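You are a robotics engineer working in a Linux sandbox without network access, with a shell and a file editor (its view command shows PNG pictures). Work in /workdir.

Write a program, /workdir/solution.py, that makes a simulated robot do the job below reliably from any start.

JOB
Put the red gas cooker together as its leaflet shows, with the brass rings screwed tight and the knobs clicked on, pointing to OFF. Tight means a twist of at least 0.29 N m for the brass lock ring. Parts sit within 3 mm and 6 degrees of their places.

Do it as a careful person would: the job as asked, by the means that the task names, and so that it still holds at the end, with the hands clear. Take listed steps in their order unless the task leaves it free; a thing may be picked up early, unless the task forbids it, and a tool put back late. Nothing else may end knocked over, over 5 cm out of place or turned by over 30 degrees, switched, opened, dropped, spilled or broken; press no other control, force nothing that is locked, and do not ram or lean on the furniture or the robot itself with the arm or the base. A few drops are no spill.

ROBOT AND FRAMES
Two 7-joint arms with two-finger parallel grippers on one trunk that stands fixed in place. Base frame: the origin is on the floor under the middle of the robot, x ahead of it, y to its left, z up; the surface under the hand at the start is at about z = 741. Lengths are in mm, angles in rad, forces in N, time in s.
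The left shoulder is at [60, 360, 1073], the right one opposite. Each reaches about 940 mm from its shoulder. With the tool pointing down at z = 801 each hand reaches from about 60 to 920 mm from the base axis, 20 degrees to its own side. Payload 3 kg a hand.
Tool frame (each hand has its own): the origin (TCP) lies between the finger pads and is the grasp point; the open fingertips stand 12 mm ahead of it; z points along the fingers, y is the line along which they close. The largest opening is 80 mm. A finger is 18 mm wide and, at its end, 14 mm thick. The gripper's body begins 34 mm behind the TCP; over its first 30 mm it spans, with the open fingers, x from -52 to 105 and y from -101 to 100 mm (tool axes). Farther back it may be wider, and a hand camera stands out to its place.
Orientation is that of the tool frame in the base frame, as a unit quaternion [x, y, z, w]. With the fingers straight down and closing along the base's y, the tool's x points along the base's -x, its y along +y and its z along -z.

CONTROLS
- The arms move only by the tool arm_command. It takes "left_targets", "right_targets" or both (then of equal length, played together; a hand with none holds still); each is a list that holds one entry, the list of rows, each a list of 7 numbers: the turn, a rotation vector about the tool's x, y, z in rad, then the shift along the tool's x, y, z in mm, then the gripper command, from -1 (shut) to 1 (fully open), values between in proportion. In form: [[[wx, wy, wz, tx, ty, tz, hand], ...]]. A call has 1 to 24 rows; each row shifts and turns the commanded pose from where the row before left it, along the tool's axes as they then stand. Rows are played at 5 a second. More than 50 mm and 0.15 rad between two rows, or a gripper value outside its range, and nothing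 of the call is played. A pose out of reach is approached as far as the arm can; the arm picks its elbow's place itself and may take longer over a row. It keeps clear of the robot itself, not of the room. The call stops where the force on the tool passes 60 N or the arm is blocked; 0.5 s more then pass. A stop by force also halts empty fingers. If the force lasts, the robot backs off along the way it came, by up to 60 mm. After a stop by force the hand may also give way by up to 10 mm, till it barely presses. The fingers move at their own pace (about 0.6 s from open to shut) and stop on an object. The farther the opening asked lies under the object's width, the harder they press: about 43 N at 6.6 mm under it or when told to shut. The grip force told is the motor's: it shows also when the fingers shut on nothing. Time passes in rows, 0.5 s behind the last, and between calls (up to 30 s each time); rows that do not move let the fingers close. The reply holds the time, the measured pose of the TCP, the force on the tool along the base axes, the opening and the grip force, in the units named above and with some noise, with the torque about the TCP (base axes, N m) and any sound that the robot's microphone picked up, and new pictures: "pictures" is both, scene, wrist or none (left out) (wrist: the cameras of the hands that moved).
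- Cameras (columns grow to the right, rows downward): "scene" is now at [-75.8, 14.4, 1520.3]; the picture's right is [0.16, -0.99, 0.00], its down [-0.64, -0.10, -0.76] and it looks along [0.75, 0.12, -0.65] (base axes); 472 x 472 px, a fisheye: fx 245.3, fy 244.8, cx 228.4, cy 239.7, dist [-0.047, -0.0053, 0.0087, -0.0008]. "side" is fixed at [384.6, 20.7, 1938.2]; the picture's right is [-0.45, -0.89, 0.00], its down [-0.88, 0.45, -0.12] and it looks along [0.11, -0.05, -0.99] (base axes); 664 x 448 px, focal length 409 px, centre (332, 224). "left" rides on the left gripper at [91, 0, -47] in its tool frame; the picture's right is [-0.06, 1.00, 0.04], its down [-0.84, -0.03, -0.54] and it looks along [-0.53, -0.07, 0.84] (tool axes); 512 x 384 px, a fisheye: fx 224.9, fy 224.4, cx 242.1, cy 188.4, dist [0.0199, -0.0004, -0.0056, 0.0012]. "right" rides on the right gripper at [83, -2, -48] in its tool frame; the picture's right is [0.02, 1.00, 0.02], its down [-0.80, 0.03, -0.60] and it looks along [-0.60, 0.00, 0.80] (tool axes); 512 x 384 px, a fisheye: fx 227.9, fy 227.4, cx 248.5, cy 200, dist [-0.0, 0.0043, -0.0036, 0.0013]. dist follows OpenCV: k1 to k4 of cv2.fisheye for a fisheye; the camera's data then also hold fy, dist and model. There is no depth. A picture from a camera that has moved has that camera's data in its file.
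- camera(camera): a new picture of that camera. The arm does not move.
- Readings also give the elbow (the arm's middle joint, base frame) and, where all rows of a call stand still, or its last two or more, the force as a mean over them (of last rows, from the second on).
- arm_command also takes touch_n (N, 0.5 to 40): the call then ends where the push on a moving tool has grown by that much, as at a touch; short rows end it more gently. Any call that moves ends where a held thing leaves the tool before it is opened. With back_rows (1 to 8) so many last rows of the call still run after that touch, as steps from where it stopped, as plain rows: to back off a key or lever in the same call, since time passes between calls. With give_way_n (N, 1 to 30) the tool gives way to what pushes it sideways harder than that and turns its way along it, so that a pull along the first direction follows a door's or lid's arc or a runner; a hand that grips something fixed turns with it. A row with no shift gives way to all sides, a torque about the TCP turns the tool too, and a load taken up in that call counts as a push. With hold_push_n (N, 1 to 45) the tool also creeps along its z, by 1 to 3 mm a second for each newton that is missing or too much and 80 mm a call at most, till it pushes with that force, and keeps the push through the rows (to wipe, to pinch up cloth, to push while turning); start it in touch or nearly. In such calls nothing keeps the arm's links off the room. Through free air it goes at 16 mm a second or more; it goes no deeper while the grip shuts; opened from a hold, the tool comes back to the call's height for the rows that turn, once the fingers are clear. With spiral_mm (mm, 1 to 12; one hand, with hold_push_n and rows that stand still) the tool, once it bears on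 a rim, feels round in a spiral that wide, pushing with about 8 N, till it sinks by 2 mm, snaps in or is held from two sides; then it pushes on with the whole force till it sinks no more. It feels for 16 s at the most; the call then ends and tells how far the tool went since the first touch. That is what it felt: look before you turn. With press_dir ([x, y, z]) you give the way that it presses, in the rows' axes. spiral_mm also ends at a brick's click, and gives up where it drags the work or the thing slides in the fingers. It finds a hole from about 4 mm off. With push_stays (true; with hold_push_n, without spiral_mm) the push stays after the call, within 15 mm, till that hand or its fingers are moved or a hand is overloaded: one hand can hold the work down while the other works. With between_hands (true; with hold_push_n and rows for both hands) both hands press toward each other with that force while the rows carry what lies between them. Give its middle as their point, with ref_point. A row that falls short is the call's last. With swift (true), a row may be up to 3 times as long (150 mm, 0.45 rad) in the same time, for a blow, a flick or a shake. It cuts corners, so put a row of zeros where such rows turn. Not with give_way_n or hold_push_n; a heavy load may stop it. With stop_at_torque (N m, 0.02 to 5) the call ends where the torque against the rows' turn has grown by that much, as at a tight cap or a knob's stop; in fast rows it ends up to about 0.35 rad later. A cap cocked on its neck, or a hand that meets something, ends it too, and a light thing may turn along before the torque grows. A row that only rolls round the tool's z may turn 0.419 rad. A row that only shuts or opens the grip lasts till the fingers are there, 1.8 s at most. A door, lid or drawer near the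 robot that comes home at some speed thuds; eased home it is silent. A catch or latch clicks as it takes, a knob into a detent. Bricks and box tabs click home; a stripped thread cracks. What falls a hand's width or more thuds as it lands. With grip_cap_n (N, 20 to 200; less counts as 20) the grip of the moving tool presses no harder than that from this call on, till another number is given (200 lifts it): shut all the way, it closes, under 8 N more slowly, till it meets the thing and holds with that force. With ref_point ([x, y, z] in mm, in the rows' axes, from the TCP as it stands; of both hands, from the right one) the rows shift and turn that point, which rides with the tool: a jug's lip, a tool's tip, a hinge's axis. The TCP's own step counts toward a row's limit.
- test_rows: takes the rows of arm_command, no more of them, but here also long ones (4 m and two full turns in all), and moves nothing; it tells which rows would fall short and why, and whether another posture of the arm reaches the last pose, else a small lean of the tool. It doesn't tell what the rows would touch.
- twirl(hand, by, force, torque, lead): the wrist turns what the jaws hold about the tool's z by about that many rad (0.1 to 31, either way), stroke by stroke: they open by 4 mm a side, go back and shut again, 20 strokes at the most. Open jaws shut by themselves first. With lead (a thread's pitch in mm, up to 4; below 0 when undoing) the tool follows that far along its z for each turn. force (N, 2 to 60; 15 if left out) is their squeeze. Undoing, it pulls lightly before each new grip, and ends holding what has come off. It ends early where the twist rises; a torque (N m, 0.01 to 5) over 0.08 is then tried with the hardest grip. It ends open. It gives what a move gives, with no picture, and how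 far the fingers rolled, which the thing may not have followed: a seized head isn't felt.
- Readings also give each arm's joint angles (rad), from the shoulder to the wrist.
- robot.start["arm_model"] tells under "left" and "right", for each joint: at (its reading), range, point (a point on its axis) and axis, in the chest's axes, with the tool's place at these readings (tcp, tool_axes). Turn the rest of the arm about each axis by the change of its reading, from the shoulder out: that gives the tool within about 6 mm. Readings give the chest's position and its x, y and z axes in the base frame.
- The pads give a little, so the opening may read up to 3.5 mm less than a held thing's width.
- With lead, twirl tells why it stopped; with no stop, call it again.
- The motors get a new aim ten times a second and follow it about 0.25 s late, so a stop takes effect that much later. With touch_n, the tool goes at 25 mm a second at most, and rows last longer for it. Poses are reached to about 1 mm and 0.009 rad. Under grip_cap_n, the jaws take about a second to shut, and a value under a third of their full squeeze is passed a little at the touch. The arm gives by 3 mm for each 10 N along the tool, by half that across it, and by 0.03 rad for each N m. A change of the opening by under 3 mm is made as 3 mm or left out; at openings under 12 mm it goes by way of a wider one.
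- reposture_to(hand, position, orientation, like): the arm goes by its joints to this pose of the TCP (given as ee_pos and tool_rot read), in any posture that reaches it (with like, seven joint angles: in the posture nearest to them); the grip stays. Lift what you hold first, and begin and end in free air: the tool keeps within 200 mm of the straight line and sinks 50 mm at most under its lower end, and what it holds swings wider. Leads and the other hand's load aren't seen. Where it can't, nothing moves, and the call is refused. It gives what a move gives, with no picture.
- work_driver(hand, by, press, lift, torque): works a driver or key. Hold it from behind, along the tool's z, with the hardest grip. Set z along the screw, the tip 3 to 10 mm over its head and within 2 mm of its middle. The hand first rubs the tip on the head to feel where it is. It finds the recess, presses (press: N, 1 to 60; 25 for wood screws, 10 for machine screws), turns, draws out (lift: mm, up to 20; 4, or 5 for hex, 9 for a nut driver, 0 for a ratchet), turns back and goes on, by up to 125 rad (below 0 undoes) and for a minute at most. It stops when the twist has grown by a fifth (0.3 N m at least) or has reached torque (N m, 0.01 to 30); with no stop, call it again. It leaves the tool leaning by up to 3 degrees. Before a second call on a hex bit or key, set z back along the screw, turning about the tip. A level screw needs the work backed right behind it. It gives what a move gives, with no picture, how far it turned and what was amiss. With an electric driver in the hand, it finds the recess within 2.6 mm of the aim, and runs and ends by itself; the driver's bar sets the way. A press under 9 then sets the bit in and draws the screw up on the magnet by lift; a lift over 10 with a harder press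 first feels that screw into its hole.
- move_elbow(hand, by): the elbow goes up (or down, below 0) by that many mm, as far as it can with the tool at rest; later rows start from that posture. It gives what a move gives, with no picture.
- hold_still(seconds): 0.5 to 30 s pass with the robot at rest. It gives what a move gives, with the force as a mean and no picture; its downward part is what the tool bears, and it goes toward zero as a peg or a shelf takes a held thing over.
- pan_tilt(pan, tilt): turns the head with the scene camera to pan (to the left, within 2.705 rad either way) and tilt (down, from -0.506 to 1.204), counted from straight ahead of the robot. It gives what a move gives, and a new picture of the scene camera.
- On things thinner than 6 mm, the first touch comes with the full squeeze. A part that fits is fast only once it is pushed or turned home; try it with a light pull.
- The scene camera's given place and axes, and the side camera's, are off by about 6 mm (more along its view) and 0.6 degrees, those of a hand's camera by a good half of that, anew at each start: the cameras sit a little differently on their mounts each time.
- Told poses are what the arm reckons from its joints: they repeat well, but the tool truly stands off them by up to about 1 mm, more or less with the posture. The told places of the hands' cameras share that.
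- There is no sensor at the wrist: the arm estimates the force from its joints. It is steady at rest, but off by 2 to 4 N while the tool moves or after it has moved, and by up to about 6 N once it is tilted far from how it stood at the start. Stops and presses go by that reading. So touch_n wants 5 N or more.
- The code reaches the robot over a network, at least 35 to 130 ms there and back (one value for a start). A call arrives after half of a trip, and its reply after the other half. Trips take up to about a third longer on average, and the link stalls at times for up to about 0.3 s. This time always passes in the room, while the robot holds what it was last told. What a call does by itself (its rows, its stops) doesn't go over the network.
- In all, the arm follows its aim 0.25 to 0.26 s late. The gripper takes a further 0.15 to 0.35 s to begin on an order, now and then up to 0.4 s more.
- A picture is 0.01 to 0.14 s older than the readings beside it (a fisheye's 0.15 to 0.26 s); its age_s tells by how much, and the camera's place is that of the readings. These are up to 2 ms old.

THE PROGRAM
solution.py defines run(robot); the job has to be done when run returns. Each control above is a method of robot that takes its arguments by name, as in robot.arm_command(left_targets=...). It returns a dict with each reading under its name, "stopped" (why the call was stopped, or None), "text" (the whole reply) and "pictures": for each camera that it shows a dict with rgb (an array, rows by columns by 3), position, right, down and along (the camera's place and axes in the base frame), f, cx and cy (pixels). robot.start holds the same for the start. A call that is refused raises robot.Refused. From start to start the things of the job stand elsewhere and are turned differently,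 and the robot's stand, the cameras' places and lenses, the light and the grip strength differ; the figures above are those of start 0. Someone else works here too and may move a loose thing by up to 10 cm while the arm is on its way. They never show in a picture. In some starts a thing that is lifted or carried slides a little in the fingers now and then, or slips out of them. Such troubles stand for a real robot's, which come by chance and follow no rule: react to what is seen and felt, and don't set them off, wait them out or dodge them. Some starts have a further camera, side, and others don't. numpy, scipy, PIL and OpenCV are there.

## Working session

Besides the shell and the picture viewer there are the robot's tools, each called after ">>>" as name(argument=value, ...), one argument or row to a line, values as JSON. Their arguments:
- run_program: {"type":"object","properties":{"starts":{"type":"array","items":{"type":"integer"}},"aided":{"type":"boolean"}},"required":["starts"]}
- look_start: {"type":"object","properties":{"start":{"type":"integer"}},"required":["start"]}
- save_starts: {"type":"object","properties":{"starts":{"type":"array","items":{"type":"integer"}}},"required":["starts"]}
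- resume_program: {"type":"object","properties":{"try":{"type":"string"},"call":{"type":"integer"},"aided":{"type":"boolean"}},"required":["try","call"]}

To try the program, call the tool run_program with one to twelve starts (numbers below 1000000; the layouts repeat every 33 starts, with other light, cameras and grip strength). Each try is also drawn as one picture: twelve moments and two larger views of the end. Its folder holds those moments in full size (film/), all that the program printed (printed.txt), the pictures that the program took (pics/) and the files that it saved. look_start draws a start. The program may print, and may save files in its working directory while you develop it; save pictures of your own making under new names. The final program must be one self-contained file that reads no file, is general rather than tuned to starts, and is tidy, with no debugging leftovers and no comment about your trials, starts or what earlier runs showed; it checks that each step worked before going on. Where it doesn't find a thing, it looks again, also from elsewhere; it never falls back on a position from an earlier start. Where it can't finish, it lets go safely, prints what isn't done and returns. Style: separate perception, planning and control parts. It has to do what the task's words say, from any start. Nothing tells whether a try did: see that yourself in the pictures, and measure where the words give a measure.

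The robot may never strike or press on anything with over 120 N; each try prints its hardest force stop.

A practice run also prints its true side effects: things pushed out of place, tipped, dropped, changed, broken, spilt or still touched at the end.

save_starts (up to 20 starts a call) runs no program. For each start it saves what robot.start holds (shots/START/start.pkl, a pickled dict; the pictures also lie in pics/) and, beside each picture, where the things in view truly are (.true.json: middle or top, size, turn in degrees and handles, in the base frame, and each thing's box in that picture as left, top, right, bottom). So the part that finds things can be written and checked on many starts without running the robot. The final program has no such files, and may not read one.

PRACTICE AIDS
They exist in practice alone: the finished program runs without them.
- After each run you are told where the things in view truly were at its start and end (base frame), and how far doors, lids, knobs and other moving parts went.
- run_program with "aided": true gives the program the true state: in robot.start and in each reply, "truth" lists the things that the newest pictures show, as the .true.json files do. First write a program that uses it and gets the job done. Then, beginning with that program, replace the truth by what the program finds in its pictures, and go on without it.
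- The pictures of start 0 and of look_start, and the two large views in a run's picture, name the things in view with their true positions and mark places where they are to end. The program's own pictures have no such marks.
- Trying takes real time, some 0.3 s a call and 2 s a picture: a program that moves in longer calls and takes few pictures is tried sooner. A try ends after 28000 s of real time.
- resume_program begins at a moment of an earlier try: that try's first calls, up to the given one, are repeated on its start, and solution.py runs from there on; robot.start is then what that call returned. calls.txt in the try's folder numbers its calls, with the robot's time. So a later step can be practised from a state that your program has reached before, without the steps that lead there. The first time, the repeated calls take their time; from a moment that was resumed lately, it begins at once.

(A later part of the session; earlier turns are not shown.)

>>> run_program(
  starts=[88,89,90,91,92,93,94,95,96,97,98,99],
  aided=true,
)

```text
start 88: the program ran to its end; ended at 873 s after 480 calls; force stops 0; side effects: none; picture: runs/029_start88/film.png
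truly, at the start (base frame, mm): gas cooker middle [796.0, 71.0, 782.0], turned -96.0 degrees; drip bowl middle [607.0, 370.0, 748.0], turned -83.0 degrees; large flame spreader middle [507.0, 233.0, 752.0], turned 82.0 degrees; large burner cover middle [599.0, -67.0, 747.0], turned 147.0 degrees; round pot stand middle [846.0, 367.0, 772.0], turned -111.0 degrees; drip bowl middle [569.0, -229.0, 748.0], turned 6.0 degrees; small flame spreader middle [448.0, 132.0, 752.0], turned 19.0 degrees; small burner cover middle [606.0, 44.0, 747.0], turned 93.0 degrees; round pot stand middle [764.0, -254.0, 772.0], turned -28.0 degrees; brass lock ring middle [622.0, 115.0, 748.0], turned -64.0 degrees; cooker knob middle [549.0, 96.0, 754.0], turned -110.0 degrees; brass lock ring middle [566.0, 210.0, 748.0], turned 173.0 degrees; cooker knob middle [434.0, 60.0, 754.0], turned -145.0 degrees; brass dome middle [707.0, 502.0, 750.0], turned 98.0 degrees; wooden crank grip middle [661.0, 568.0, 761.0], turned 127.0 degrees; thumb nut middle [775.0, 509.0, 749.0], turned 113.0 degrees
truly, at the end (base frame, mm): gas cooker middle [797.0, 72.0, 782.0], turned -96.0 degrees; drip bowl middle [826.0, 164.0, 802.0], turned 51.0 degrees; large flame spreader middle [826.0, 164.0, 826.0], turned -54.0 degrees; large burner cover middle [827.0, 164.0, 837.0], turned 160.0 degrees; round pot stand middle [826.0, 165.0, 825.0], turned -96.0 degrees; drip bowl middle [808.0, -7.0, 802.0], turned 159.0 degrees; small flame spreader middle [808.0, -6.0, 826.0], turned 12.0 degrees; small burner cover middle [807.0, -5.0, 837.0], turned 106.0 degrees; round pot stand middle [807.0, -6.0, 825.0], turned -7.0 degrees; brass lock ring middle [807.0, -6.0, 804.0], turned -142.0 degrees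; cooker knob middle [723.0, 51.0, 811.0], turned -96.0 degrees; brass lock ring middle [826.0, 164.0, 804.0], turned -55.0 degrees; cooker knob middle [732.0, 127.0, 811.0], turned -96.0 degrees; wooden crank grip middle [661.0, 568.0, 761.0], turned 127.0 degrees; brass dome middle [707.0, 502.0, 750.0], turned 98.0 degrees
TROUBLE the knob is not where it was
The cooker is put together.

start 89: the program ran to its end; ended at 814 s after 412 calls; force stops 0; side effects: none; picture: runs/029_start89/film.png
truly, at the start (base frame, mm): gas cooker middle [776.0, -57.0, 776.0], turned -85.0 degrees; drip bowl middle [491.0, 164.0, 738.0], turned 64.0 degrees; large flame spreader middle [537.0, -163.0, 743.0], turned 84.0 degrees; large burner cover middle [607.0, -102.0, 737.0], turned 102.0 degrees; round pot stand middle [842.0, 257.0, 764.0], turned -80.0 degrees; drip bowl middle [572.0, -432.0, 738.0], turned 127.0 degrees; small flame spreader middle [555.0, -240.0, 743.0], turned -160.0 degrees; small burner cover middle [474.0, -71.0, 737.0], turned 52.0 degrees; round pot stand middle [834.0, -372.0, 764.0], turned -90.0 degrees; brass lock ring middle [513.0, -7.0, 738.0], turned 158.0 degrees; cooker knob middle [674.0, 198.0, 745.0], turned -110.0 degrees; brass lock ring middle [635.0, -236.0, 738.0], turned -149.0 degrees; cooker knob middle [661.0, 274.0, 745.0], turned 111.0 degrees; brass dome middle [591.0, 430.0, 739.0], turned 77.0 degrees; thumb nut middle [683.0, 387.0, 738.0], turned 62.0 degrees; wooden crank grip middle [510.0, 504.0, 750.0], turned 39.0 degrees
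truly, at the end (base frame, mm): gas cooker middle [775.0, -57.0, 776.0], turned -85.0 degrees; drip bowl middle [804.0, -140.0, 798.0], turned -72.0 degrees; large flame spreader middle [788.0, 51.0, 825.0], turned -121.0 degrees; large burner cover middle [788.0, 51.0, 837.0], turned 96.0 degrees; round pot stand middle [787.0, 50.0, 824.0], turned -85.0 degrees; drip bowl middle [788.0, 50.0, 798.0], turned -76.0 degrees; small flame spreader middle [804.0, -139.0, 825.0], turned -5.0 degrees; small burner cover middle [804.0, -140.0, 837.0], turned -173.0 degrees; round pot stand middle [803.0, -140.0, 824.0], turned -85.0 degrees; brass lock ring middle [787.0, 50.0, 801.0], turned 5.0 degrees; cooker knob middle [693.0, -11.0, 808.0], turned -85.0 degrees; brass lock ring middle [804.0, -140.0, 801.0], turned 158.0 degrees; cooker knob middle [700.0, -96.0, 808.0], turned -85.0 degrees; wooden crank grip middle [510.0, 504.0, 750.0], turned 39.0 degrees; nylon spacer middle [574.0, 537.0, 740.0], turned -97.0 degrees; spice mill middle [685.0, 608.0, 805.0], turned -72.0 degrees
The cooker is put together.

start 90: the program ran to its end; ended at 877 s after 505 calls; force stops 0; side effects: none; picture: runs/029_start90/film.png
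truly, at the start (base frame, mm): gas cooker middle [823.0, -127.0, 788.0], turned -85.0 degrees; drip bowl middle [644.0, 174.0, 753.0], turned 109.0 degrees; large flame spreader middle [657.0, -278.0, 757.0], turned 121.0 degrees; large burner cover middle [599.0, -159.0, 752.0], turned 111.0 degrees; round pot stand middle [807.0, 228.0, 777.0], turned -92.0 degrees; drip bowl middle [649.0, -424.0, 753.0], turned 145.0 degrees; small flame spreader middle [472.0, 149.0, 757.0], turned 156.0 degrees; small burner cover middle [620.0, -87.0, 752.0], turned -21.0 degrees; round pot stand middle [932.0, -437.0, 777.0], turned 11.0 degrees; brass lock ring middle [641.0, -21.0, 753.0], turned -101.0 degrees; cooker knob middle [523.0, -77.0, 759.0], turned 77.0 degrees; brass lock ring middle [518.0, -198.0, 753.0], turned 25.0 degrees; cooker knob middle [472.0, 52.0, 759.0], turned 96.0 degrees; brass dome middle [656.0, 324.0, 754.0], turned 76.0 degrees; thumb nut middle [671.0, 374.0, 753.0], turned 129.0 degrees; wooden crank grip middle [574.0, 396.0, 765.0], turned 90.0 degrees
truly, at the end (base frame, mm): gas cooker middle [823.0, -127.0, 788.0], turned -85.0 degrees; drip bowl middle [849.0, -204.0, 807.0], turned 52.0 degrees; large flame spreader middle [835.0, -28.0, 832.0], turned 176.0 degrees; large burner cover middle [836.0, -28.0, 844.0], turned -85.0 degrees; round pot stand middle [835.0, -28.0, 831.0], turned -86.0 degrees; drip bowl middle [835.0, -28.0, 807.0], turned -60.0 degrees; small flame spreader middle [849.0, -203.0, 832.0], turned 100.0 degrees; small burner cover middle [849.0, -202.0, 844.0], turned 113.0 degrees; round pot stand middle [849.0, -204.0, 831.0], turned 5.0 degrees; brass lock ring middle [849.0, -203.0, 810.0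], turned -172.0 degrees; cooker knob middle [754.0, -162.0, 817.0], turned -86.0 degrees; brass lock ring middle [835.0, -29.0, 810.0], turned 174.0 degrees; cooker knob middle [748.0, -84.0, 817.0], turned -86.0 degrees; wooden crank grip middle [574.0, 396.0, 765.0], turned 90.0 degrees; nylon spacer middle [634.0, 469.0, 755.0], turned -107.0 degrees; thumb nut middle [671.0, 374.0, 753.0], turned 129.0 degrees
The cooker is put together.

start 91: the program ran to its end; ended at 760 s after 490 calls; force stops 0; side effects: none; picture: runs/029_start91/film.png
truly, at the start (base frame, mm): gas cooker middle [811.0, -148.0, 790.0], turned -96.0 degrees; drip bowl middle [582.0, 183.0, 756.0], turned 179.0 degrees; large flame spreader middle [568.0, -230.0, 760.0], turned -158.0 degrees; large burner cover middle [617.0, -34.0, 755.0], turned -129.0 degrees; round pot stand middle [779.0, 133.0, 779.0], turned -95.0 degrees; drip bowl middle [610.0, -412.0, 756.0], turned 110.0 degrees; small flame spreader middle [461.0, -117.0, 760.0], turned 106.0 degrees; small burner cover middle [439.0, -347.0, 755.0], turned -173.0 degrees; round pot stand middle [921.0, -474.0, 779.0], turned -101.0 degrees; brass lock ring middle [648.0, -135.0, 756.0], turned 80.0 degrees; cooker knob middle [664.0, 63.0, 762.0], turned 64.0 degrees; brass lock ring middle [676.0, -190.0, 756.0], turned 40.0 degrees; cooker knob middle [532.0, 55.0, 762.0], turned -128.0 degrees; brass dome middle [660.0, 308.0, 757.0], turned 126.0 degrees; wooden crank grip middle [566.0, 413.0, 768.0], turned 64.0 degrees; thumb nut middle [718.0, 351.0, 756.0], turned 45.0 degrees
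truly, at the end (base frame, mm): gas cooker middle [785.0, -136.0, 790.0], turned -114.0 degrees; drip bowl middle [841.0, -56.0, 808.0], turned 46.0 degrees; large flame spreader middle [568.0, -230.0, 760.0], turned -158.0 degrees; large burner cover middle [617.0, -34.0, 755.0], turned -129.0 degrees; round pot stand middle [781.0, 137.0, 779.0], turned -94.0 degrees; drip bowl middle [772.0, -212.0, 808.0], turned -124.0 degrees; small flame spreader middle [461.0, -117.0, 760.0], turned 106.0 degrees; small burner cover middle [439.0, -347.0, 755.0], turned -173.0 degrees; round pot stand middle [921.0, -474.0, 779.0], turned -101.0 degrees; brass lock ring middle [904.0, -284.0, 756.0], turned -16.0 degrees; cooker knob middle [664.0, 63.0, 762.0], turned 64.0 degrees; brass lock ring middle [841.0, -57.0, 811.0], turned -164.0 degrees; cooker knob middle [532.0, 55.0, 762.0], turned -128.0 degrees; wooden crank grip middle [566.0, 413.0, 768.0], turned 64.0 degrees; nylon spacer middle [635.0, 396.0, 758.0], turned -87.0 degrees; brass dome middle [660.0, 308.0, 757.0], turned 126.0 degrees
the lock ring
TROUBLE the fingers missed the lock ring
TROUBLE the fingers missed the lock ring
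TROUBLE the fingers met something over the lock ring
TROUBLE the fingers met something over the lock ring
TROUBLE the fingers met something over the lock ring
TROUBLE the fingers met something over the lock ring
TROUBLE the fingers missed the lock ring
TROUBLE the fingers missed the lock ring
Not done: lock ring (right), large flame spreader (left), small flame spreader (right), large burner cover (le

start 92: the program ran to its end; ended at 902 s after 440 calls; force stops 0; side effects: none; picture: runs/029_start92/film.png
truly, at the start (base frame, mm): gas cooker middle [725.0, 84.0, 791.0], turned -91.0 degrees; drip bowl middle [487.0, 395.0, 754.0], turned 118.0 degrees; large flame spreader middle [398.0, -2.0, 758.0], turned -19.0 degrees; large burner cover middle [567.0, 102.0, 753.0], turned 93.0 degrees; round pot stand middle [706.0, 376.0, 779.0], turned -95.0 degrees; drip bowl middle [578.0, -235.0, 754.0], turned 93.0 degrees; small flame spreader middle [353.0, 171.0, 758.0], turned -160.0 degrees; small burner cover middle [480.0, 189.0, 753.0], turned 17.0 degrees; round pot stand middle [807.0, -244.0, 779.0], turned 43.0 degrees; brass lock ring middle [407.0, -116.0, 754.0], turned -38.0 degrees; cooker knob middle [564.0, 28.0, 760.0], turned 6.0 degrees; brass lock ring middle [402.0, 76.0, 754.0], turned -45.0 degrees; cooker knob middle [512.0, 35.0, 760.0], turned -23.0 degrees; brass dome middle [597.0, 508.0, 755.0], turned 142.0 degrees; thumb nut middle [582.0, 567.0, 753.0], turned 86.0 degrees; iron bridge middle [785.0, 550.0, 751.0], turned -110.0 degrees
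truly, at the end (base frame, mm): gas cooker middle [723.0, 86.0, 791.0], turned -91.0 degrees; drip bowl middle [743.0, 3.0, 811.0], turned -4.0 degrees; large flame spreader middle [746.0, 188.0, 837.0], turned -10.0 degrees; large burner cover middle [747.0, 188.0, 849.0], turned 102.0 degrees; round pot stand middle [746.0, 188.0, 836.0], turned -91.0 degrees; drip bowl middle [747.0, 188.0, 811.0], turned -178.0 degrees; small flame spreader middle [743.0, 3.0, 837.0], turned 69.0 degrees; small burner cover middle [742.0, 3.0, 849.0], turned -135.0 degrees; round pot stand middle [742.0, 3.0, 836.0], turned 88.0 degrees; brass lock ring middle [742.0, 3.0, 814.0], turned 159.0 degrees; cooker knob middle [647.0, 56.0, 821.0], turned -91.0 degrees; brass lock ring middle [746.0, 188.0, 814.0], turned 147.0 degrees; cooker knob middle [648.0, 139.0, 821.0], turned -91.0 degrees; wooden crank grip middle [475.0, 635.0, 765.0], turned 72.0 degrees; brass dome middle [597.0, 508.0, 755.0], turned 142.0 degrees; nylon spacer middle [564.0, 682.0, 755.0], turned -120.0 degrees
The cooker is put together.

start 93: the program ran to its end; ended at 833 s after 432 calls; force stops 0; side effects: none; picture: runs/029_start93/film.png
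truly, at the start (base frame, mm): gas cooker middle [724.0, -180.0, 774.0], turned -96.0 degrees; drip bowl middle [510.0, 195.0, 738.0], turned -159.0 degrees; large flame spreader middle [669.0, 85.0, 742.0], turned 79.0 degrees; large burner cover middle [613.0, -486.0, 737.0], turned 128.0 degrees; round pot stand middle [783.0, 149.0, 763.0], turned -81.0 degrees; drip bowl middle [442.0, -433.0, 738.0], turned -134.0 degrees; small flame spreader middle [530.0, -276.0, 742.0], turned 48.0 degrees; small burner cover middle [514.0, 55.0, 737.0], turned -153.0 degrees; round pot stand middle [788.0, -502.0, 763.0], turned -23.0 degrees; brass lock ring middle [509.0, -146.0, 738.0], turned 81.0 degrees; cooker knob middle [546.0, -80.0, 744.0], turned 108.0 degrees; brass lock ring middle [379.0, -130.0, 738.0], turned -118.0 degrees; cooker knob middle [399.0, -223.0, 744.0], turned -46.0 degrees; gas cooker leaflet middle [962.0, -186.0, 869.0], turned -95.0 degrees; brass dome middle [656.0, 281.0, 739.0], turned 87.0 degrees
truly, at the end (base frame, mm): gas cooker middle [723.0, -180.0, 774.0], turned -96.0 degrees; drip bowl middle [755.0, -81.0, 795.0], turned 73.0 degrees; large flame spreader middle [754.0, -82.0, 821.0], turned 112.0 degrees; large burner cover middle [754.0, -81.0, 832.0], turned -169.0 degrees; round pot stand middle [754.0, -81.0, 820.0], turned 174.0 degrees; drip bowl middle [735.0, -264.0, 795.0], turned 99.0 degrees; small flame spreader middle [734.0, -263.0, 821.0], turned 53.0 degrees; small burner cover middle [734.0, -263.0, 832.0], turned -99.0 degrees; round pot stand middle [734.0, -264.0, 820.0], turned -7.0 degrees; brass lock ring middle [734.0, -263.0, 798.0], turned 23.0 degrees; cooker knob middle [645.0, -202.0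, 805.0], turned -96.0 degrees; brass lock ring middle [755.0, -81.0, 798.0], turned -52.0 degrees; cooker knob middle [654.0, -121.0, 805.0], turned -96.0 degrees; wooden crank grip middle [575.0, 429.0, 750.0], turned 51.0 degrees; nylon spacer middle [627.0, 409.0, 740.0], turned -55.0 degrees; spice catcher middle [632.0, 663.0, 749.0], turned -95.0 degrees
TROUBLE the pot stand is not where it was
The cooker is put together.

start 94: the program ran to its end; ended at 894 s after 496 calls; force stops 0; side effects: none; picture: runs/029_start94/film.png
truly, at the start (base frame, mm): gas cooker middle [766.0, -64.0, 789.0], turned -99.0 degrees; drip bowl middle [688.0, 285.0, 752.0], turned -74.0 degrees; large flame spreader middle [433.0, -240.0, 756.0], turned -83.0 degrees; large burner cover middle [596.0, 33.0, 751.0], turned 148.0 degrees; round pot stand middle [879.0, 245.0, 777.0], turned -87.0 degrees; drip bowl middle [550.0, -370.0, 752.0], turned 172.0 degrees; small flame spreader middle [519.0, 170.0, 756.0], turned 79.0 degrees; small burner cover middle [578.0, -57.0, 751.0], turned 10.0 degrees; round pot stand middle [785.0, -380.0, 777.0], turned -65.0 degrees; brass lock ring middle [624.0, 138.0, 752.0], turned 118.0 degrees; cooker knob middle [487.0, -91.0, 758.0], turned -140.0 degrees; brass lock ring middle [526.0, 256.0, 752.0], turned -13.0 degrees; cooker knob middle [549.0, -209.0, 758.0], turned 0.0 degrees; wooden crank grip middle [573.0, 494.0, 764.0], turned 108.0 degrees; brass dome middle [669.0, 499.0, 753.0], turned 66.0 degrees; thumb nut middle [738.0, 496.0, 752.0], turned 76.0 degrees
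truly, at the end (base frame, mm): gas cooker middle [766.0, -64.0, 789.0], turned -99.0 degrees; drip bowl middle [804.0, 36.0, 810.0], turned -32.0 degrees; large flame spreader middle [803.0, 37.0, 837.0], turned 78.0 degrees; large burner cover middle [804.0, 37.0, 849.0], turned 148.0 degrees; round pot stand middle [802.0, 36.0, 836.0], turned -99.0 degrees; drip bowl middle [774.0, -149.0, 810.0], turned -44.0 degrees; small flame spreader middle [774.0, -150.0, 837.0], turned 40.0 degrees; small burner cover middle [774.0, -149.0, 849.0], turned 21.0 degrees; round pot stand middle [773.0, -150.0, 836.0], turned -9.0 degrees; brass lock ring middle [773.0, -150.0, 813.0], turned -82.0 degrees; cooker knob middle [684.0, -82.0, 820.0], turned -99.0 degrees; brass lock ring middle [803.0, 36.0, 813.0], turned 6.0 degrees; cooker knob middle [698.0, 0.0, 820.0], turned -99.0 degrees; wooden crank grip middle [573.0, 494.0, 764.0], turned 108.0 degrees; thumb nut middle [738.0, 496.0, 752.0], turned 76.0 degrees
The cooker is put together.

start 95: the program ran to its end; ended at 1163 s after 658 calls; force stops 0; side effects: none; picture: runs/029_start95/film.png
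truly, at the start (base frame, mm): gas cooker middle [818.0, -93.0, 776.0], turned -88.0 degrees; drip bowl middle [542.0, 228.0, 739.0], turned -37.0 degrees; large flame spreader middle [643.0, 89.0, 743.0], turned 148.0 degrees; large burner cover middle [652.0, -197.0, 738.0], turned 169.0 degrees; round pot stand middle [768.0, 249.0, 764.0], turned -69.0 degrees; drip bowl middle [597.0, -435.0, 739.0], turned 49.0 degrees; small flame spreader middle [646.0, -99.0, 743.0], turned 89.0 degrees; small burner cover middle [447.0, -228.0, 738.0], turned 81.0 degrees; round pot stand middle [786.0, -409.0, 764.0], turned -100.0 degrees; brass lock ring middle [456.0, -18.0, 739.0], turned -45.0 degrees; cooker knob middle [636.0, -274.0, 746.0], turned -142.0 degrees; brass lock ring middle [575.0, 13.0, 739.0], turned -20.0 degrees; cooker knob middle [539.0, -125.0, 746.0], turned -95.0 degrees; brass dome middle [641.0, 381.0, 740.0], turned 49.0 degrees; wooden crank grip middle [563.0, 424.0, 751.0], turned 74.0 degrees; thumb nut middle [690.0, 398.0, 739.0], turned 49.0 degrees
truly, at the end (base frame, mm): gas cooker middle [818.0, -93.0, 776.0], turned -88.0 degrees; drip bowl middle [834.0, 11.0, 797.0], turned 173.0 degrees; large flame spreader middle [835.0, 11.0, 823.0], turned 122.0 degrees; large burner cover middle [835.0, 11.0, 835.0], turned 158.0 degrees; round pot stand middle [835.0, 11.0, 822.0], turned -89.0 degrees; drip bowl middle [842.0, -175.0, 797.0], turned -179.0 degrees; small flame spreader middle [843.0, -175.0, 823.0], turned 101.0 degrees; small burner cover middle [842.0, -175.0, 835.0], turned -127.0 degrees; round pot stand middle [842.0, -176.0, 822.0], turned 3.0 degrees; brass lock ring middle [842.0, -175.0, 800.0],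 turned -42.0 degrees; cooker knob middle [739.0, -44.0, 807.0], turned -88.0 degrees; brass lock ring middle [835.0, 11.0, 800.0], turned 49.0 degrees; cooker knob middle [742.0, -127.0, 807.0], turned -88.0 degrees; wooden crank grip middle [563.0, 424.0, 751.0], turned 74.0 degrees; nylon spacer middle [614.0, 493.0, 741.0], turned -119.0 degrees; brass dome middle [641.0, 381.0, 740.0], turned 49.0 degrees
TROUBLE the fingers missed the lock ring
TROUBLE a part slipped out of the left hand
TROUBLE a part slipped out of the right hand
The cooker is put together.

start 96: the program ran to its end; ended at 882 s after 442 calls; force stops 0; side effects: none; picture: runs/029_start96/film.png
truly, at the start (base frame, mm): gas cooker middle [762.0, 3.0, 777.0], turned -89.0 degrees; drip bowl middle [527.0, 237.0, 739.0], turned 139.0 degrees; large flame spreader middle [615.0, -194.0, 744.0], turned -14.0 degrees; large burner cover middle [606.0, 40.0, 738.0], turned 98.0 degrees; round pot stand middle [812.0, 320.0, 765.0], turned 178.0 degrees; drip bowl middle [658.0, -340.0, 739.0], turned 23.0 degrees; small flame spreader middle [408.0, -138.0, 744.0], turned -168.0 degrees; small burner cover middle [559.0, -62.0, 738.0], turned -51.0 degrees; round pot stand middle [819.0, -298.0, 765.0], turned -81.0 degrees; brass lock ring middle [469.0, 81.0, 739.0], turned -79.0 degrees; cooker knob middle [644.0, 254.0, 746.0], turned 78.0 degrees; brass lock ring middle [661.0, 313.0, 739.0], turned 139.0 degrees; cooker knob middle [526.0, -174.0, 746.0], turned 163.0 degrees; thumb nut middle [673.0, 419.0, 739.0], turned 126.0 degrees; brass dome middle [594.0, 453.0, 740.0], turned 134.0 degrees
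truly, at the end (base frame, mm): gas cooker middle [762.0, 3.0, 777.0], turned -89.0 degrees; drip bowl middle [786.0, -81.0, 798.0], turned 19.0 degrees; large flame spreader middle [781.0, 109.0, 825.0], turned -14.0 degrees; large burner cover middle [782.0, 108.0, 837.0], turned 79.0 degrees; round pot stand middle [780.0, 109.0, 824.0], turned -179.0 degrees; drip bowl middle [782.0, 108.0, 798.0], turned 64.0 degrees; small flame spreader middle [786.0, -81.0, 825.0], turned -58.0 degrees; small burner cover middle [785.0, -81.0, 837.0], turned 119.0 degrees; round pot stand middle [785.0, -81.0, 824.0], turned -89.0 degrees; brass lock ring middle [785.0, -81.0, 801.0], turned 171.0 degrees; cooker knob middle [683.0, 54.0, 808.0], turned -88.0 degrees; brass lock ring middle [781.0, 109.0, 801.0], turned -33.0 degrees; cooker knob middle [685.0, -31.0, 808.0], turned -88.0 degrees; wooden crank grip middle [526.0, 560.0, 751.0], turned 39.0 degrees; brass dome middle [594.0, 453.0, 740.0], turned 134.0 degrees; nylon spacer middle [579.0, 571.0, 741.0], turned -48.0 degrees
The cooker is put together.

start 97: the program ran to its end; ended at 834 s after 438 calls; force stops 0; side effects: none; picture: runs/029_start97/film.png
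truly, at the start (base frame, mm): gas cooker middle [761.0, 19.0, 787.0], turned -89.0 degrees; drip bowl middle [563.0, 408.0, 751.0], turned 63.0 degrees; large flame spreader middle [705.0, 357.0, 755.0], turned 77.0 degrees; large burner cover middle [386.0, 34.0, 750.0], turned 72.0 degrees; round pot stand middle [869.0, 351.0, 775.0], turned -6.0 degrees; drip bowl middle [586.0, -283.0, 751.0], turned 179.0 degrees; small flame spreader middle [569.0, 247.0, 755.0], turned 107.0 degrees; small burner cover middle [599.0, 23.0, 750.0], turned -140.0 degrees; round pot stand middle [857.0, -292.0, 775.0], turned 112.0 degrees; brass lock ring middle [706.0, -263.0, 751.0], turned 163.0 degrees; cooker knob middle [602.0, 116.0, 757.0], turned 5.0 degrees; brass lock ring middle [561.0, -93.0, 751.0], turned 133.0 degrees; cooker knob middle [543.0, 128.0, 757.0], turned 113.0 degrees
truly, at the end (base frame, mm): gas cooker middle [762.0, 20.0, 787.0], turned -89.0 degrees; drip bowl middle [783.0, -59.0, 806.0], turned -106.0 degrees; large flame spreader middle [781.0, 118.0, 832.0], turned 78.0 degrees; large burner cover middle [781.0, 118.0, 843.0], turned -57.0 degrees; round pot stand middle [781.0, 118.0, 831.0], turned 1.0 degrees; drip bowl middle [780.0, 118.0, 806.0], turned -22.0 degrees; small flame spreader middle [783.0, -59.0, 832.0], turned -93.0 degrees; small burner cover middle [782.0, -59.0, 843.0], turned -139.0 degrees; round pot stand middle [783.0, -60.0, 831.0], turned -179.0 degrees; brass lock ring middle [783.0, -59.0, 809.0], turned -101.0 degrees; cooker knob middle [689.0, -11.0, 816.0], turned -90.0 degrees; brass lock ring middle [781.0, 119.0, 809.0], turned -141.0 degrees; cooker knob middle [688.0, 68.0, 816.0], turned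 -89.0 degrees; wooden crank grip middle [520.0, 568.0, 766.0], turned 80.0 degrees; brass dome middle [596.0, 554.0, 753.0], turned 58.0 degrees; nylon spacer middle [648.0, 560.0, 754.0], turned -127.0 degrees
TROUBLE the drip bowl is not where it was
TROUBLE the drip bowl is not where it was
The cooker is put together.

start 98: the program ran to its end; ended at 807 s after 429 calls; force stops 0; side effects: none; picture: runs/029_start98/film.png
truly, at the start (base frame, mm): gas cooker middle [772.0, -157.0, 778.0], turned -96.0 degrees; drip bowl middle [620.0, 198.0, 739.0], turned 171.0 degrees; large flame spreader middle [576.0, -244.0, 744.0], turned 98.0 degrees; large burner cover middle [737.0, -414.0, 738.0], turned -74.0 degrees; round pot stand middle [843.0, 156.0, 765.0], turned -107.0 degrees; drip bowl middle [572.0, -479.0, 739.0], turned 62.0 degrees; small flame spreader middle [598.0, 47.0, 744.0], turned 33.0 degrees; small burner cover middle [561.0, -97.0, 738.0], turned 19.0 degrees; round pot stand middle [880.0, -513.0, 765.0], turned 0.0 degrees; brass lock ring middle [495.0, 169.0, 739.0], turned -169.0 degrees; cooker knob middle [641.0, -19.0, 746.0], turned 95.0 degrees; brass lock ring middle [479.0, -337.0, 739.0], turned 128.0 degrees; cooker knob middle [468.0, -193.0, 746.0], turned 164.0 degrees; brass dome middle [654.0, 310.0, 740.0], turned 122.0 degrees
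truly, at the end (base frame, mm): gas cooker middle [773.0, -158.0, 778.0], turned -96.0 degrees; drip bowl middle [785.0, -244.0, 799.0], turned -174.0 degrees; large flame spreader middle [806.0, -56.0, 826.0], turned 130.0 degrees; large burner cover middle [806.0, -56.0, 838.0], turned 180.0 degrees; round pot stand middle [805.0, -56.0, 825.0], turned -96.0 degrees; drip bowl middle [804.0, -55.0, 799.0], turned -114.0 degrees; small flame spreader middle [786.0, -244.0, 826.0], turned 26.0 degrees; small burner cover middle [785.0, -245.0, 838.0], turned 163.0 degrees; round pot stand middle [784.0, -245.0, 825.0], turned -6.0 degrees; brass lock ring middle [805.0, -55.0, 802.0], turned -47.0 degrees; cooker knob middle [701.0, -97.0, 809.0], turned -96.0 degrees; brass lock ring middle [785.0, -244.0, 802.0], turned 110.0 degrees; cooker knob middle [692.0, -181.0, 809.0], turned -96.0 degrees; wooden crank grip middle [596.0, 405.0, 751.0], turned 125.0 degrees; nylon spacer middle [659.0, 445.0, 741.0], turned -60.0 degrees; thumb nut middle [691.0, 402.0, 739.0], turned 27.0 degrees
The cooker is put together.

start 99: the program ran to its end; ended at 813 s after 429 calls; force stops 0; side effects: none; picture: runs/029_start99/film.png
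truly, at the start (base frame, mm): gas cooker middle [741.0, -49.0, 781.0], turned -100.0 degrees; drip bowl middle [525.0, 286.0, 748.0], turned -138.0 degrees; large flame spreader middle [552.0, -171.0, 752.0], turned 102.0 degrees; large burner cover middle [384.0, -74.0, 747.0], turned 27.0 degrees; round pot stand middle [805.0, 246.0, 770.0], turned -98.0 degrees; drip bowl middle [638.0, -359.0, 748.0], turned 87.0 degrees; small flame spreader middle [555.0, -18.0, 752.0], turned 165.0 degrees; small burner cover middle [517.0, -256.0, 747.0], turned 27.0 degrees; round pot stand middle [832.0, -362.0, 770.0], turned -103.0 degrees; brass lock ring middle [406.0, 78.0, 748.0], turned -29.0 degrees; cooker knob middle [604.0, -29.0, 754.0], turned -37.0 degrees; brass lock ring middle [525.0, 96.0, 748.0], turned 166.0 degrees; cooker knob middle [350.0, -145.0, 754.0], turned 87.0 degrees; thumb nut middle [693.0, 404.0, 748.0], turned 106.0 degrees; wooden crank grip middle [616.0, 481.0, 761.0], turned 77.0 degrees; brass dome middle [665.0, 457.0, 750.0], turned 119.0 degrees
truly, at the end (base frame, mm): gas cooker middle [742.0, -47.0, 781.0], turned -99.0 degrees; drip bowl middle [748.0, -125.0, 800.0], turned 53.0 degrees; large flame spreader middle [777.0, 42.0, 823.0], turned 152.0 degrees; large burner cover middle [777.0, 41.0, 834.0], turned 168.0 degrees; round pot stand middle [776.0, 41.0, 823.0], turned -100.0 degrees; drip bowl middle [776.0, 41.0, 800.0], turned -133.0 degrees; small flame spreader middle [749.0, -124.0, 823.0], turned -14.0 degrees; small burner cover middle [750.0, -124.0, 834.0], turned 178.0 degrees; round pot stand middle [748.0, -124.0, 823.0], turned -100.0 degrees; brass lock ring middle [776.0, 41.0, 803.0],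 turned -96.0 degrees; cooker knob middle [670.0, -64.0, 809.0], turned -99.0 degrees; brass lock ring middle [749.0, -124.0, 803.0], turned -163.0 degrees; cooker knob middle [682.0, 10.0, 809.0], turned -99.0 degrees; wooden crank grip middle [616.0, 481.0, 761.0], turned 77.0 degrees; nylon spacer middle [641.0, 552.0, 750.0], turned -134.0 degrees; brass dome middle [665.0, 457.0, 750.0], turned 119.0 degrees
The cooker is put together.
```

```bash
cd /workdir && grep -nE "^(PICK|TROUBLE|IDENT|  FORGET|  STOCK|   band|  SEAT|  PART|  HELD|  COOKER)" runs/029_start91/log.txt | cut -c1-220 | head -90
```

```text
36:  STOCK missing [] size 0.941 [811.9 -138.9 801.0 0.0 0.0 -5.7]
37:PICK drip bowl left [592.4 126.2 765.7 190.0 -0.0 -40.0] [783.8 -41.0 818.2 74.3 -0.0 -40.0] 0.83 t 68.9
40:  PART drip bowl True [0.88] [-0.3 0.7 0.6 0.0 -0.0 0.0] 0.0 TRUE d[-0.1 -0.4 -0.1] yaw 269.0 tilt 0
50:  HELD [0.81] [0.2 -0.5 1.2 0.4 -0.8 -0.5] tilt 0.9 TRUE d[-0.3 0.1 -1.6] yaw 153.0 tilt 1
51:  COOKER True [0.86] [0.3 -0.8 0.2 0.0 -0.0 -0.1]
61:  COOKER True [0.82] [-0.4 0.8 0.1 -0.0 0.0 0.2]
62:  SEAT drip bowl left [0.84] [-0.3 -0.3 1.4 0.0 0.2 -0.0] TRUE d[-0.8 -0.6 0.6] yaw 154.0 tilt 0
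64:PICK drip bowl right [664.2 -392.8 765.6 -250.0 -0.0 40.0] [767.0 -209.4 818.6 -105.6 -0.0 40.0] 0.67 t 124.8
67:  PART drip bowl True [0.68] [-0.3 0.3 0.6 -0.0 0.0 0.0] 0.0 TRUE d[-0.0 0.1 0.1] yaw 200.0 tilt 0
77:  HELD [0.78] [-0.1 -0.1 -0.1 0.3 -0.2 -0.2] tilt 0.8 TRUE d[0.0 0.6 -0.1] yaw -17.0 tilt 1
78:  COOKER True [0.78] [0.4 -0.2 -0.0 -0.0 -0.0 0.0]
88:  COOKER True [0.75] [0.0 0.4 -0.0 -0.0 0.0 -0.1]
89:  SEAT drip bowl right [0.87] [0.1 -0.9 0.4 0.1 -0.5 0.0] TRUE d[0.4 -0.3 0.7] yaw -16.0 tilt 0
90:PICK lock ring right [675.7 -190.8 767.3 -20.0 30.0 -0.0] [839.3 -56.2 822.9 14.4 30.0 -0.0] 0.83 t 161.8
93:  PART lock ring True [0.83] [-0.2 0.1 0.0 0.0 0.0 0.0] -0.0 TRUE d[0.5 0.6 0.8] yaw 130.0 tilt 0
101:  HELD [0.85] [0.1 -0.2 -0.0 -0.1 -0.2 -0.0] tilt 0.3 TRUE d[-0.5 0.6 0.8] yaw 163.0 tilt 0
102:  COOKER True [0.74] [-0.1 -0.3 0.1 0.0 -0.0 0.0]
110:  COOKER True [0.78] [0.1 -0.0 0.1 -0.0 -0.0 -0.2]
260:  COOKER True [0.22] [-2.0 0.5 -0.1 -0.0 0.0 -1.4]
261:  SEAT lock ring left [0.77] [-0.1 0.3 0.2 0.7 0.1 0.0] TRUE d[-0.7 -0.4 1.1] yaw -76.0 tilt 0
262:PICK lock ring right [647.8 -135.9 767.0 -10.0 22.0 0.0] [818.4 -224.6 822.6 -17.2 22.0 -0.0] 0.53 t 434.3
265:  PART lock ring True [0.7] [0.2 0.6 -0.0 -0.0 0.0 -0.0] -0.0 TRUE d[0.1 0.3 0.8] yaw 170.0 tilt 0
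273:  HELD [0.89] [-0.3 0.2 -0.3 0.0 0.9 -0.0] tilt 0.9 TRUE d[-0.7 -0.1 -0.3] yaw 159.0 tilt 1
274:  COOKER True [0.35] [4.3 -2.1 -0.2 -0.0 0.0 1.5]
277:  HELD [0.88] [-0.2 0.0 0.0 -0.0 0.6 0.0] tilt 0.2 TRUE d[-0.5 0.7 -0.2] yaw 160.0 tilt 0
278:  COOKER True [0.33] [0.7 0.2 -0.1 -0.0 0.0 0.8]
281:  HELD [0.89] [-0.3 0.1 -0.1 0.0 0.6 -0.0] tilt 0.3 TRUE d[-0.2 0.7 0.4] yaw 162.0 tilt 0
282:  COOKER True [0.35] [-2.2 0.2 -0.0 -0.0 0.0 -1.3]
291:  COOKER False [0.12, 0.15] [0.0 0.0 0.0 0.0 -0.0 0.0]
296:TROUBLE the fingers missed the lock ring
303:  COOKER False [0.15, 0.18] [0.0 0.0 0.0 0.0 -0.0 0.0]
308:TROUBLE the fingers missed the lock ring
315:  COOKER False [0.13, 0.21] [0.0 0.0 0.0 0.0 -0.0 0.0]
320:TROUBLE the fingers missed the lock ring
327:  COOKER False [0.1, 0.15] [0.0 0.0 0.0 0.0 -0.0 0.0]
330:TROUBLE the fingers met something over the lock ring
337:  COOKER False [0.09, 0.14] [0.0 0.0 0.0 0.0 -0.0 0.0]
340:TROUBLE the fingers met something over the lock ring
347:  COOKER True [0.16] [-4.9 -2.1 0.0 0.0 -0.0 -0.4]
352:TROUBLE the fingers missed the lock ring
359:  COOKER False [0.22, 0.24] [0.0 0.0 0.0 0.0 0.0 0.0]
364:TROUBLE the fingers missed the lock ring
371:  COOKER True [0.19, 0.21] [2.7 3.5 -0.0 0.0 -0.0 1.2]
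376:TROUBLE the fingers missed the lock ring
383:  COOKER True [0.22] [0.2 0.1 -0.3 -0.0 0.0 -2.1]
388:TROUBLE the fingers missed the lock ring
395:  COOKER True [0.25] [-1.7 -0.1 0.1 0.0 -0.0 -1.2]
400:TROUBLE the fingers missed the lock ring
407:  COOKER True [0.19] [0.7 -0.7 -0.2 -0.0 0.0 0.5]
412:TROUBLE the fingers missed the lock ring
419:  COOKER True [0.17] [0.1 1.3 -0.2 -0.0 0.0 -0.1]
424:TROUBLE the fingers missed the lock ring
431:  COOKER True [0.15] [5.2 -2.1 0.1 0.0 -0.0 0.3]
436:TROUBLE the fingers missed the lock ring
443:  COOKER True [0.26] [-4.9 2.2 -0.3 -0.0 0.0 0.1]
448:TROUBLE the fingers missed the lock ring
455:  COOKER True [0.28] [-0.0 -1.0 0.1 0.0 0.0 0.2]
460:TROUBLE the fingers missed the lock ring
467:  COOKER False [0.13, 0.2] [0.0 0.0 0.0 -0.0 0.0 -0.0]
472:TROUBLE the fingers missed the lock ring
479:  COOKER False [0.12, 0.19] [0.0 0.0 0.0 -0.0 0.0 -0.0]
484:TROUBLE the fingers missed the lock ring
491:  COOKER False [0.07, 0.19] [0.0 0.0 0.0 -0.0 0.0 -0.0]
494:TROUBLE the fingers met something over the lock ring
501:  COOKER False [0.08, 0.18] [0.0 0.0 0.0 -0.0 0.0 -0.0]
504:TROUBLE the fingers met something over the lock ring
511:  COOKER True [0.16] [1.7 0.3 -0.2 -0.0 0.0 1.3]
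514:TROUBLE the fingers met something over the lock ring
521:  COOKER False [0.17, 0.18] [0.0 0.0 -0.0 -0.0 -0.0 0.0]
524:TROUBLE the fingers met something over the lock ring
531:  COOKER True [0.21, 0.2] [3.4 -0.5 0.1 -0.0 0.0 1.9]
536:TROUBLE the fingers missed the lock ring
544:  COOKER True [0.18] [0.1 0.1 0.1 0.0 0.0 0.7]
549:TROUBLE the fingers missed the lock ring
```

View /workdir/runs/029_start91/film.png

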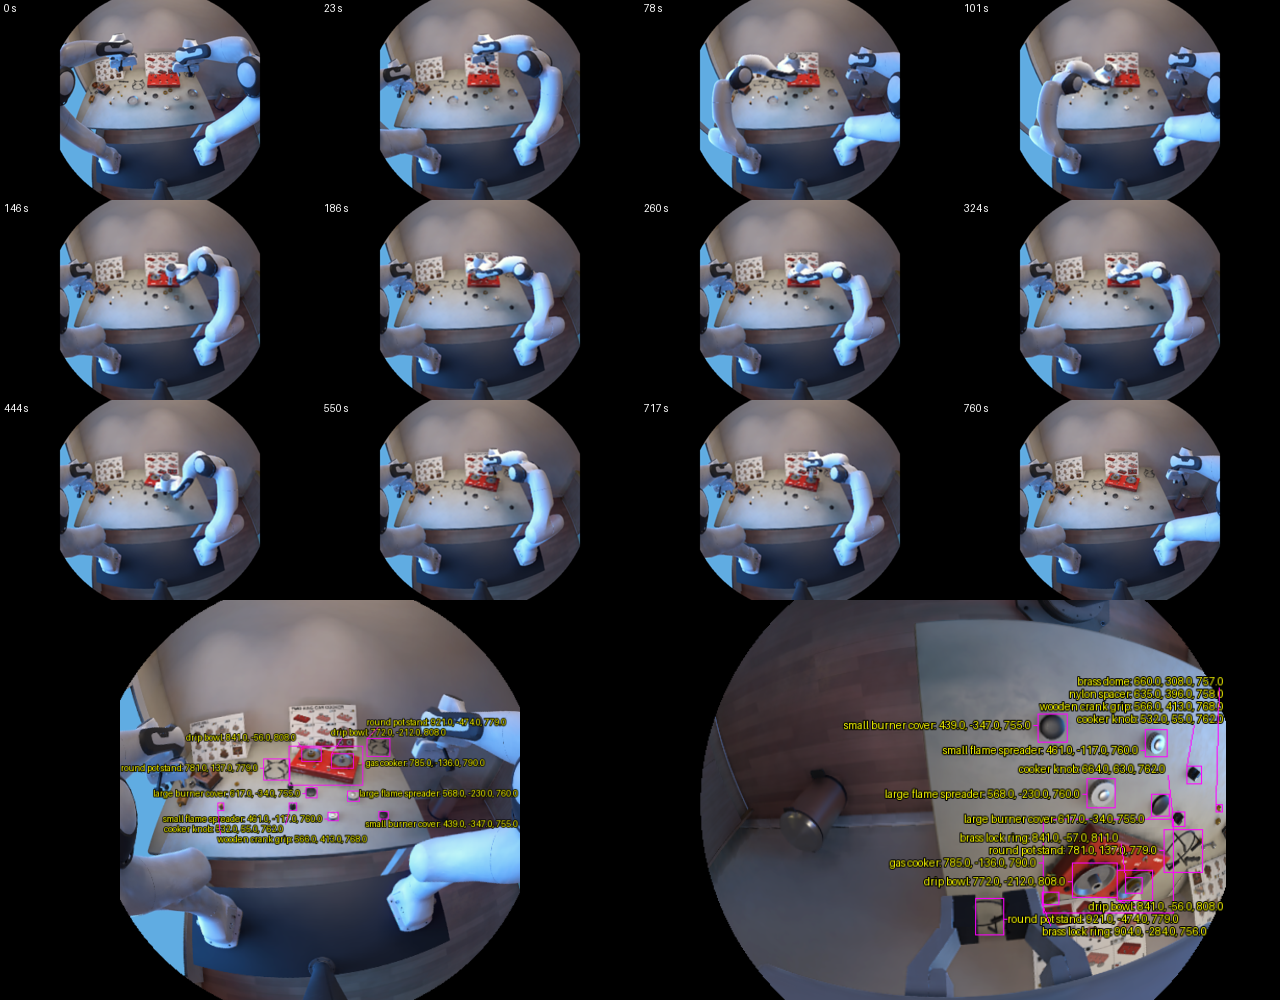

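```bash
cd /workdir && sed -n '103,262p' runs/029_start91/log.txt | grep -E "stop_at_torque|shot|COOKER|SEAT" | cut -c1-260; sed -n '283,297p' runs/029_start91/log.txt | cut -c1-240
```

```text
   shot 25
  COOKER True [0.78] [0.1 -0.0 0.1 -0.0 -0.0 -0.2]
   197.9 r to [839.7 -56.8 822.7 -31.1 30.0 0.3] e [0.6 -0.1 6.9 0.3 0.5 0.0] F [2.7 -1.7 10.9] Tz 0.12 w 40.4/0 {'stop_at_torque': 0.36}  
   207.1 r to [840.1 -57.3 823.0 -30.4 30.3 -0.3] e [0.7 0.7 6.7 0.0 0.1 0.0] F [0.1 0.6 8.8] Tz 0.05 w 40.4/0 {'stop_at_torque': 0.36}  
   216.2 r to [839.3 -56.4 822.4 -30.8 29.6 -0.0] e [0.4 0.1 6.7 -0.4 0.2 0.3] F [2.4 -0.9 8.6] Tz -0.06 w 40.4/0 {'stop_at_torque': 0.36}  
   225.5 r to [839.4 -56.9 821.2 -31.2 30.3 0.2] e [0.5 0.0 6.6 0.2 0.4 0.0] F [2.8 -2.4 7.2] Tz -0.08 w 40.4/0 {'stop_at_torque': 0.36}  
   234.6 r to [839.6 -56.9 821.5 -30.4 29.9 -0.6] e [0.8 0.3 6.3 0.0 -0.2 0.3] F [-2.6 -3.4 7.4] Tz -0.04 w 40.4/0 {'stop_at_torque': 0.36}  
   243.7 r to [839.2 -56.6 821.9 -30.8 30.2 0.1] e [0.6 -0.1 6.4 -0.1 -0.2 0.2] F [3.3 -1.1 8.5] Tz 0.01 w 40.4/0 {'stop_at_torque': 0.36}  
   252.8 r to [839.8 -56.8 820.4 -30.8 29.7 0.0] e [0.4 -0.2 7.0 -0.3 0.1 0.3] F [1.5 -2.4 11.1] Tz 0.0 w 40.4/0 {'stop_at_torque': 0.36}  
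   261.9 r to [839.3 -57.4 821.2 -30.7 30.0 0.1] e [0.8 0.8 6.3 -0.5 -0.1 0.2] F [-2.4 -2.5 9.9] Tz -0.03 w 40.4/0 {'stop_at_torque': 0.36}  
   270.9 r to [839.8 -56.1 820.1 -31.2 29.8 0.0] e [0.3 -0.2 7.0 0.2 0.3 0.3] F [2.0 -1.0 9.1] Tz -0.06 w 40.4/0 {'stop_at_torque': 0.36}  
   279.8 r to [839.0 -57.1 820.2 -30.8 30.1 0.2] e [0.6 0.4 6.2 -0.1 0.3 0.2] F [3.1 -1.5 8.1] Tz 0.04 w 40.4/0 {'stop_at_torque': 0.36}  
   288.7 r to [839.5 -56.3 819.3 -30.7 29.8 -0.1] e [0.7 -0.8 6.6 -0.3 0.3 0.3] F [4.5 -1.4 7.2] Tz 0.0 w 40.4/0 {'stop_at_torque': 0.36}  
   297.6 r to [838.9 -56.5 819.2 -30.9 30.1 0.1] e [0.8 0.0 6.7 -0.2 0.2 0.1] F [-1.5 -1.6 8.0] Tz 0.01 w 40.4/0 {'stop_at_torque': 0.36}  
   306.4 r to [840.3 -57.3 818.5 -30.8 30.2 0.1] e [0.5 0.1 6.8 0.1 0.1 -0.0] F [-0.3 -3.2 9.5] Tz 0.09 w 40.4/0 {'stop_at_torque': 0.36}  
   316.8 r to [839.2 -56.0 818.6 -30.7 29.8 -0.2] e [0.5 -0.3 6.7 -0.1 0.3 0.2] F [2.5 -1.1 7.9] Tz 0.1 w 40.4/0 {'stop_at_torque': 0.36}  
   328.8 r to [839.2 -56.3 818.0 -30.8 30.1 0.1] e [0.5 -0.3 6.8 -0.4 0.1 0.4] F [0.3 0.0 7.7] Tz 0.11 w 40.4/0 {'stop_at_torque': 0.36}  
   339.4 r to [839.3 -56.9 818.0 -30.9 30.1 -0.2] e [0.4 0.0 6.4 0.0 -0.1 0.4] F [0.4 -0.8 7.8] Tz 0.04 w 40.4/0 {'stop_at_torque': 0.36}  
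   352.0 r to [839.2 -57.6 817.2 -30.9 30.0 0.3] e [0.9 0.7 6.5 0.1 -0.1 0.2] F [-1.0 -1.4 9.3] Tz -0.03 w 40.4/0 {'stop_at_torque': 0.36}  
   364.7 r to [839.9 -56.1 818.0 -31.0 30.1 0.3] e [0.1 -0.3 6.4 0.2 0.3 -0.0] F [-2.5 -1.7 8.8] Tz -0.05 w 40.4/0 {'stop_at_torque': 0.36}  
   376.9 r to [838.9 -57.6 816.5 -30.4 29.8 -0.3] e [0.7 0.7 6.4 -0.0 -0.1 0.3] F [0.4 -1.1 8.7] Tz -0.08 w 40.4/0 {'stop_at_torque': 0.36}  
   387.8 r to [839.5 -56.4 817.3 -30.7 30.0 -0.1] e [0.7 0.1 6.0 -0.1 -0.1 0.5] F [-1.2 -3.2 9.1] Tz 0.08 w 40.4/0 {'stop_at_torque': 0.36}  
   400.0 r to [839.2 -56.5 816.0 -31.0 30.1 0.3] e [0.4 -0.2 6.4 -0.3 0.2 0.1] F [-0.9 -1.8 9.1] Tz 0.09 w 40.4/0 {'stop_at_torque': 0.36}  
   412.1 r to [838.6 -56.5 815.7 -30.8 29.9 -0.1] e [0.3 1.3 6.6 0.4 0.2 0.3] F [-2.0 -2.7 8.0] Tz 0.55 w 40.4/0 {'stop_at_torque': 0.36}  
   420.1 r to [839.3 -56.3 817.1 -30.8 30.0 -0.3] e [0.0 -0.6 6.3 59.5 0.3 0.2] F [1.3 -4.0 0.0] Tz 0.26 w 40.8/0 {'stop_at_torque': 0.36}  stopped in row 2 (right hand): the torque grew by the amount asked; the commanded pose is now the measured one
   426.1 r to [839.5 -56.2 816.4 -5.8 30.3 -0.1] e [0.9 0.1 6.5 32.7 0.0 -0.1] F [0.5 -2.3 2.4] Tz 0.16 w 40.8/0 {'stop_at_torque': 0.52}  stopped in row 3 (right hand): the torque grew by the amount asked; the commanded pose is now the measured one
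   shot 26
   shot 27
  COOKER True [0.22] [-2.0 0.5 -0.1 -0.0 0.0 -1.4]
  SEAT lock ring left [0.77] [-0.1 0.3 0.2 0.7 0.1 0.0] TRUE d[-0.7 -0.4 1.1] yaw -76.0 tilt 0
   453.3 r to [822.6 -226.6 866.4 -16.2 22.6 -0.0] e [-0.5 0.6 1.0 0.0 0.2 -0.1] F [1.1 -0.6 -1.9] Tz -0.02 w 41.6/0   
   455.3 r to [822.6 -226.6 853.4 -16.2 22.6 -0.0] e [0.4 -0.1 -0.3 0.0 0.2 -0.1] F [2.2 -0.9 -0.2] Tz -0.04 w 41.6/0   
   458.2 r to [822.6 -226.6 820.5 -16.2 22.6 -0.0] e [0.4 -0.2 13.1 0.0 -0.2 0.1] F [-0.1 -0.6 2.8] Tz 0.18 w 41.6/0 {'touch_n': 8}  stopped in row 12 (right hand): the force on the tool changed by as much as was asked; the commanded pose n
   459.4 r to [823.0 -226.8 833.6 -16.2 22.5 0.1] e [0.0 -0.1 0.0 0.0 0.0 0.0] F [0.0 -0.9 2.4] Tz 0.17 w 51.6/52 {'grip_cap_n': 200}  
   461.0 r to [823.0 -226.8 858.6 -16.2 22.5 0.1] e [-0.8 -0.3 0.4 0.0 0.0 0.0] F [0.5 0.3 -1.7] Tz -0.19 w 51.6/52   
   462.8 r to [822.2 -227.1 889.0 -16.2 22.5 0.1] e [0.3 -0.1 -1.1 0.0 0.0 0.0] F [1.1 -0.3 -1.8] Tz -0.18 w 80.0/80   
   465.4 r to [822.6 -226.5 864.9 -16.2 0.0 -0.0] e [-0.5 0.1 0.2 0.1 0.1 0.2] F [-1.4 -0.9 1.5] Tz -0.02 w 56.8/57  q[-0.1 1.1 0.5 1.1 -0.5 1.1 -2.5] 
   shot 32
  COOKER False [0.12, 0.15] [0.0 0.0 0.0 0.0 -0.0 0.0]
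   466.8 r to [822.6 -226.5 847.0 -16.2 0.0 -0.0] e [-0.3 -0.4 0.4 0.1 0.1 0.1] F [-0.9 -1.5 0.6] Tz 0.11 w 56.8/57   
   468.3 r to [822.6 -226.5 831.0 -16.2 0.0 -0.0] e [0.4 0.6 -0.8 0.1 -0.3 -0.4] F [0.8 -1.0 1.3] Tz 0.06 w 56.8/57 {'touch_n': 8}  
   469.3 r to [822.6 -226.5 831.0 -16.2 0.0 -0.0] e [0.5 0.6 -0.5 0.1 -0.3 -0.4] F [0.9 -1.0 1.3] Tz 0.06 w 56.8/57  q[-0.1 1.1 0.5 1.0 -0.5 1.1 -2.5] 
   471.9 r to [823.1 -225.9 830.5 -16.1 -0.3 -0.4] e [0.0 0.0 0.1 0.0 0.0 0.0] F [0.9 -1.0 1.3] Tz 0.06 w 0.0/0 {'grip_cap_n': 40}  
TROUBLE the fingers missed the lock ring
Trouble: the fingers missed the lock ring.
```

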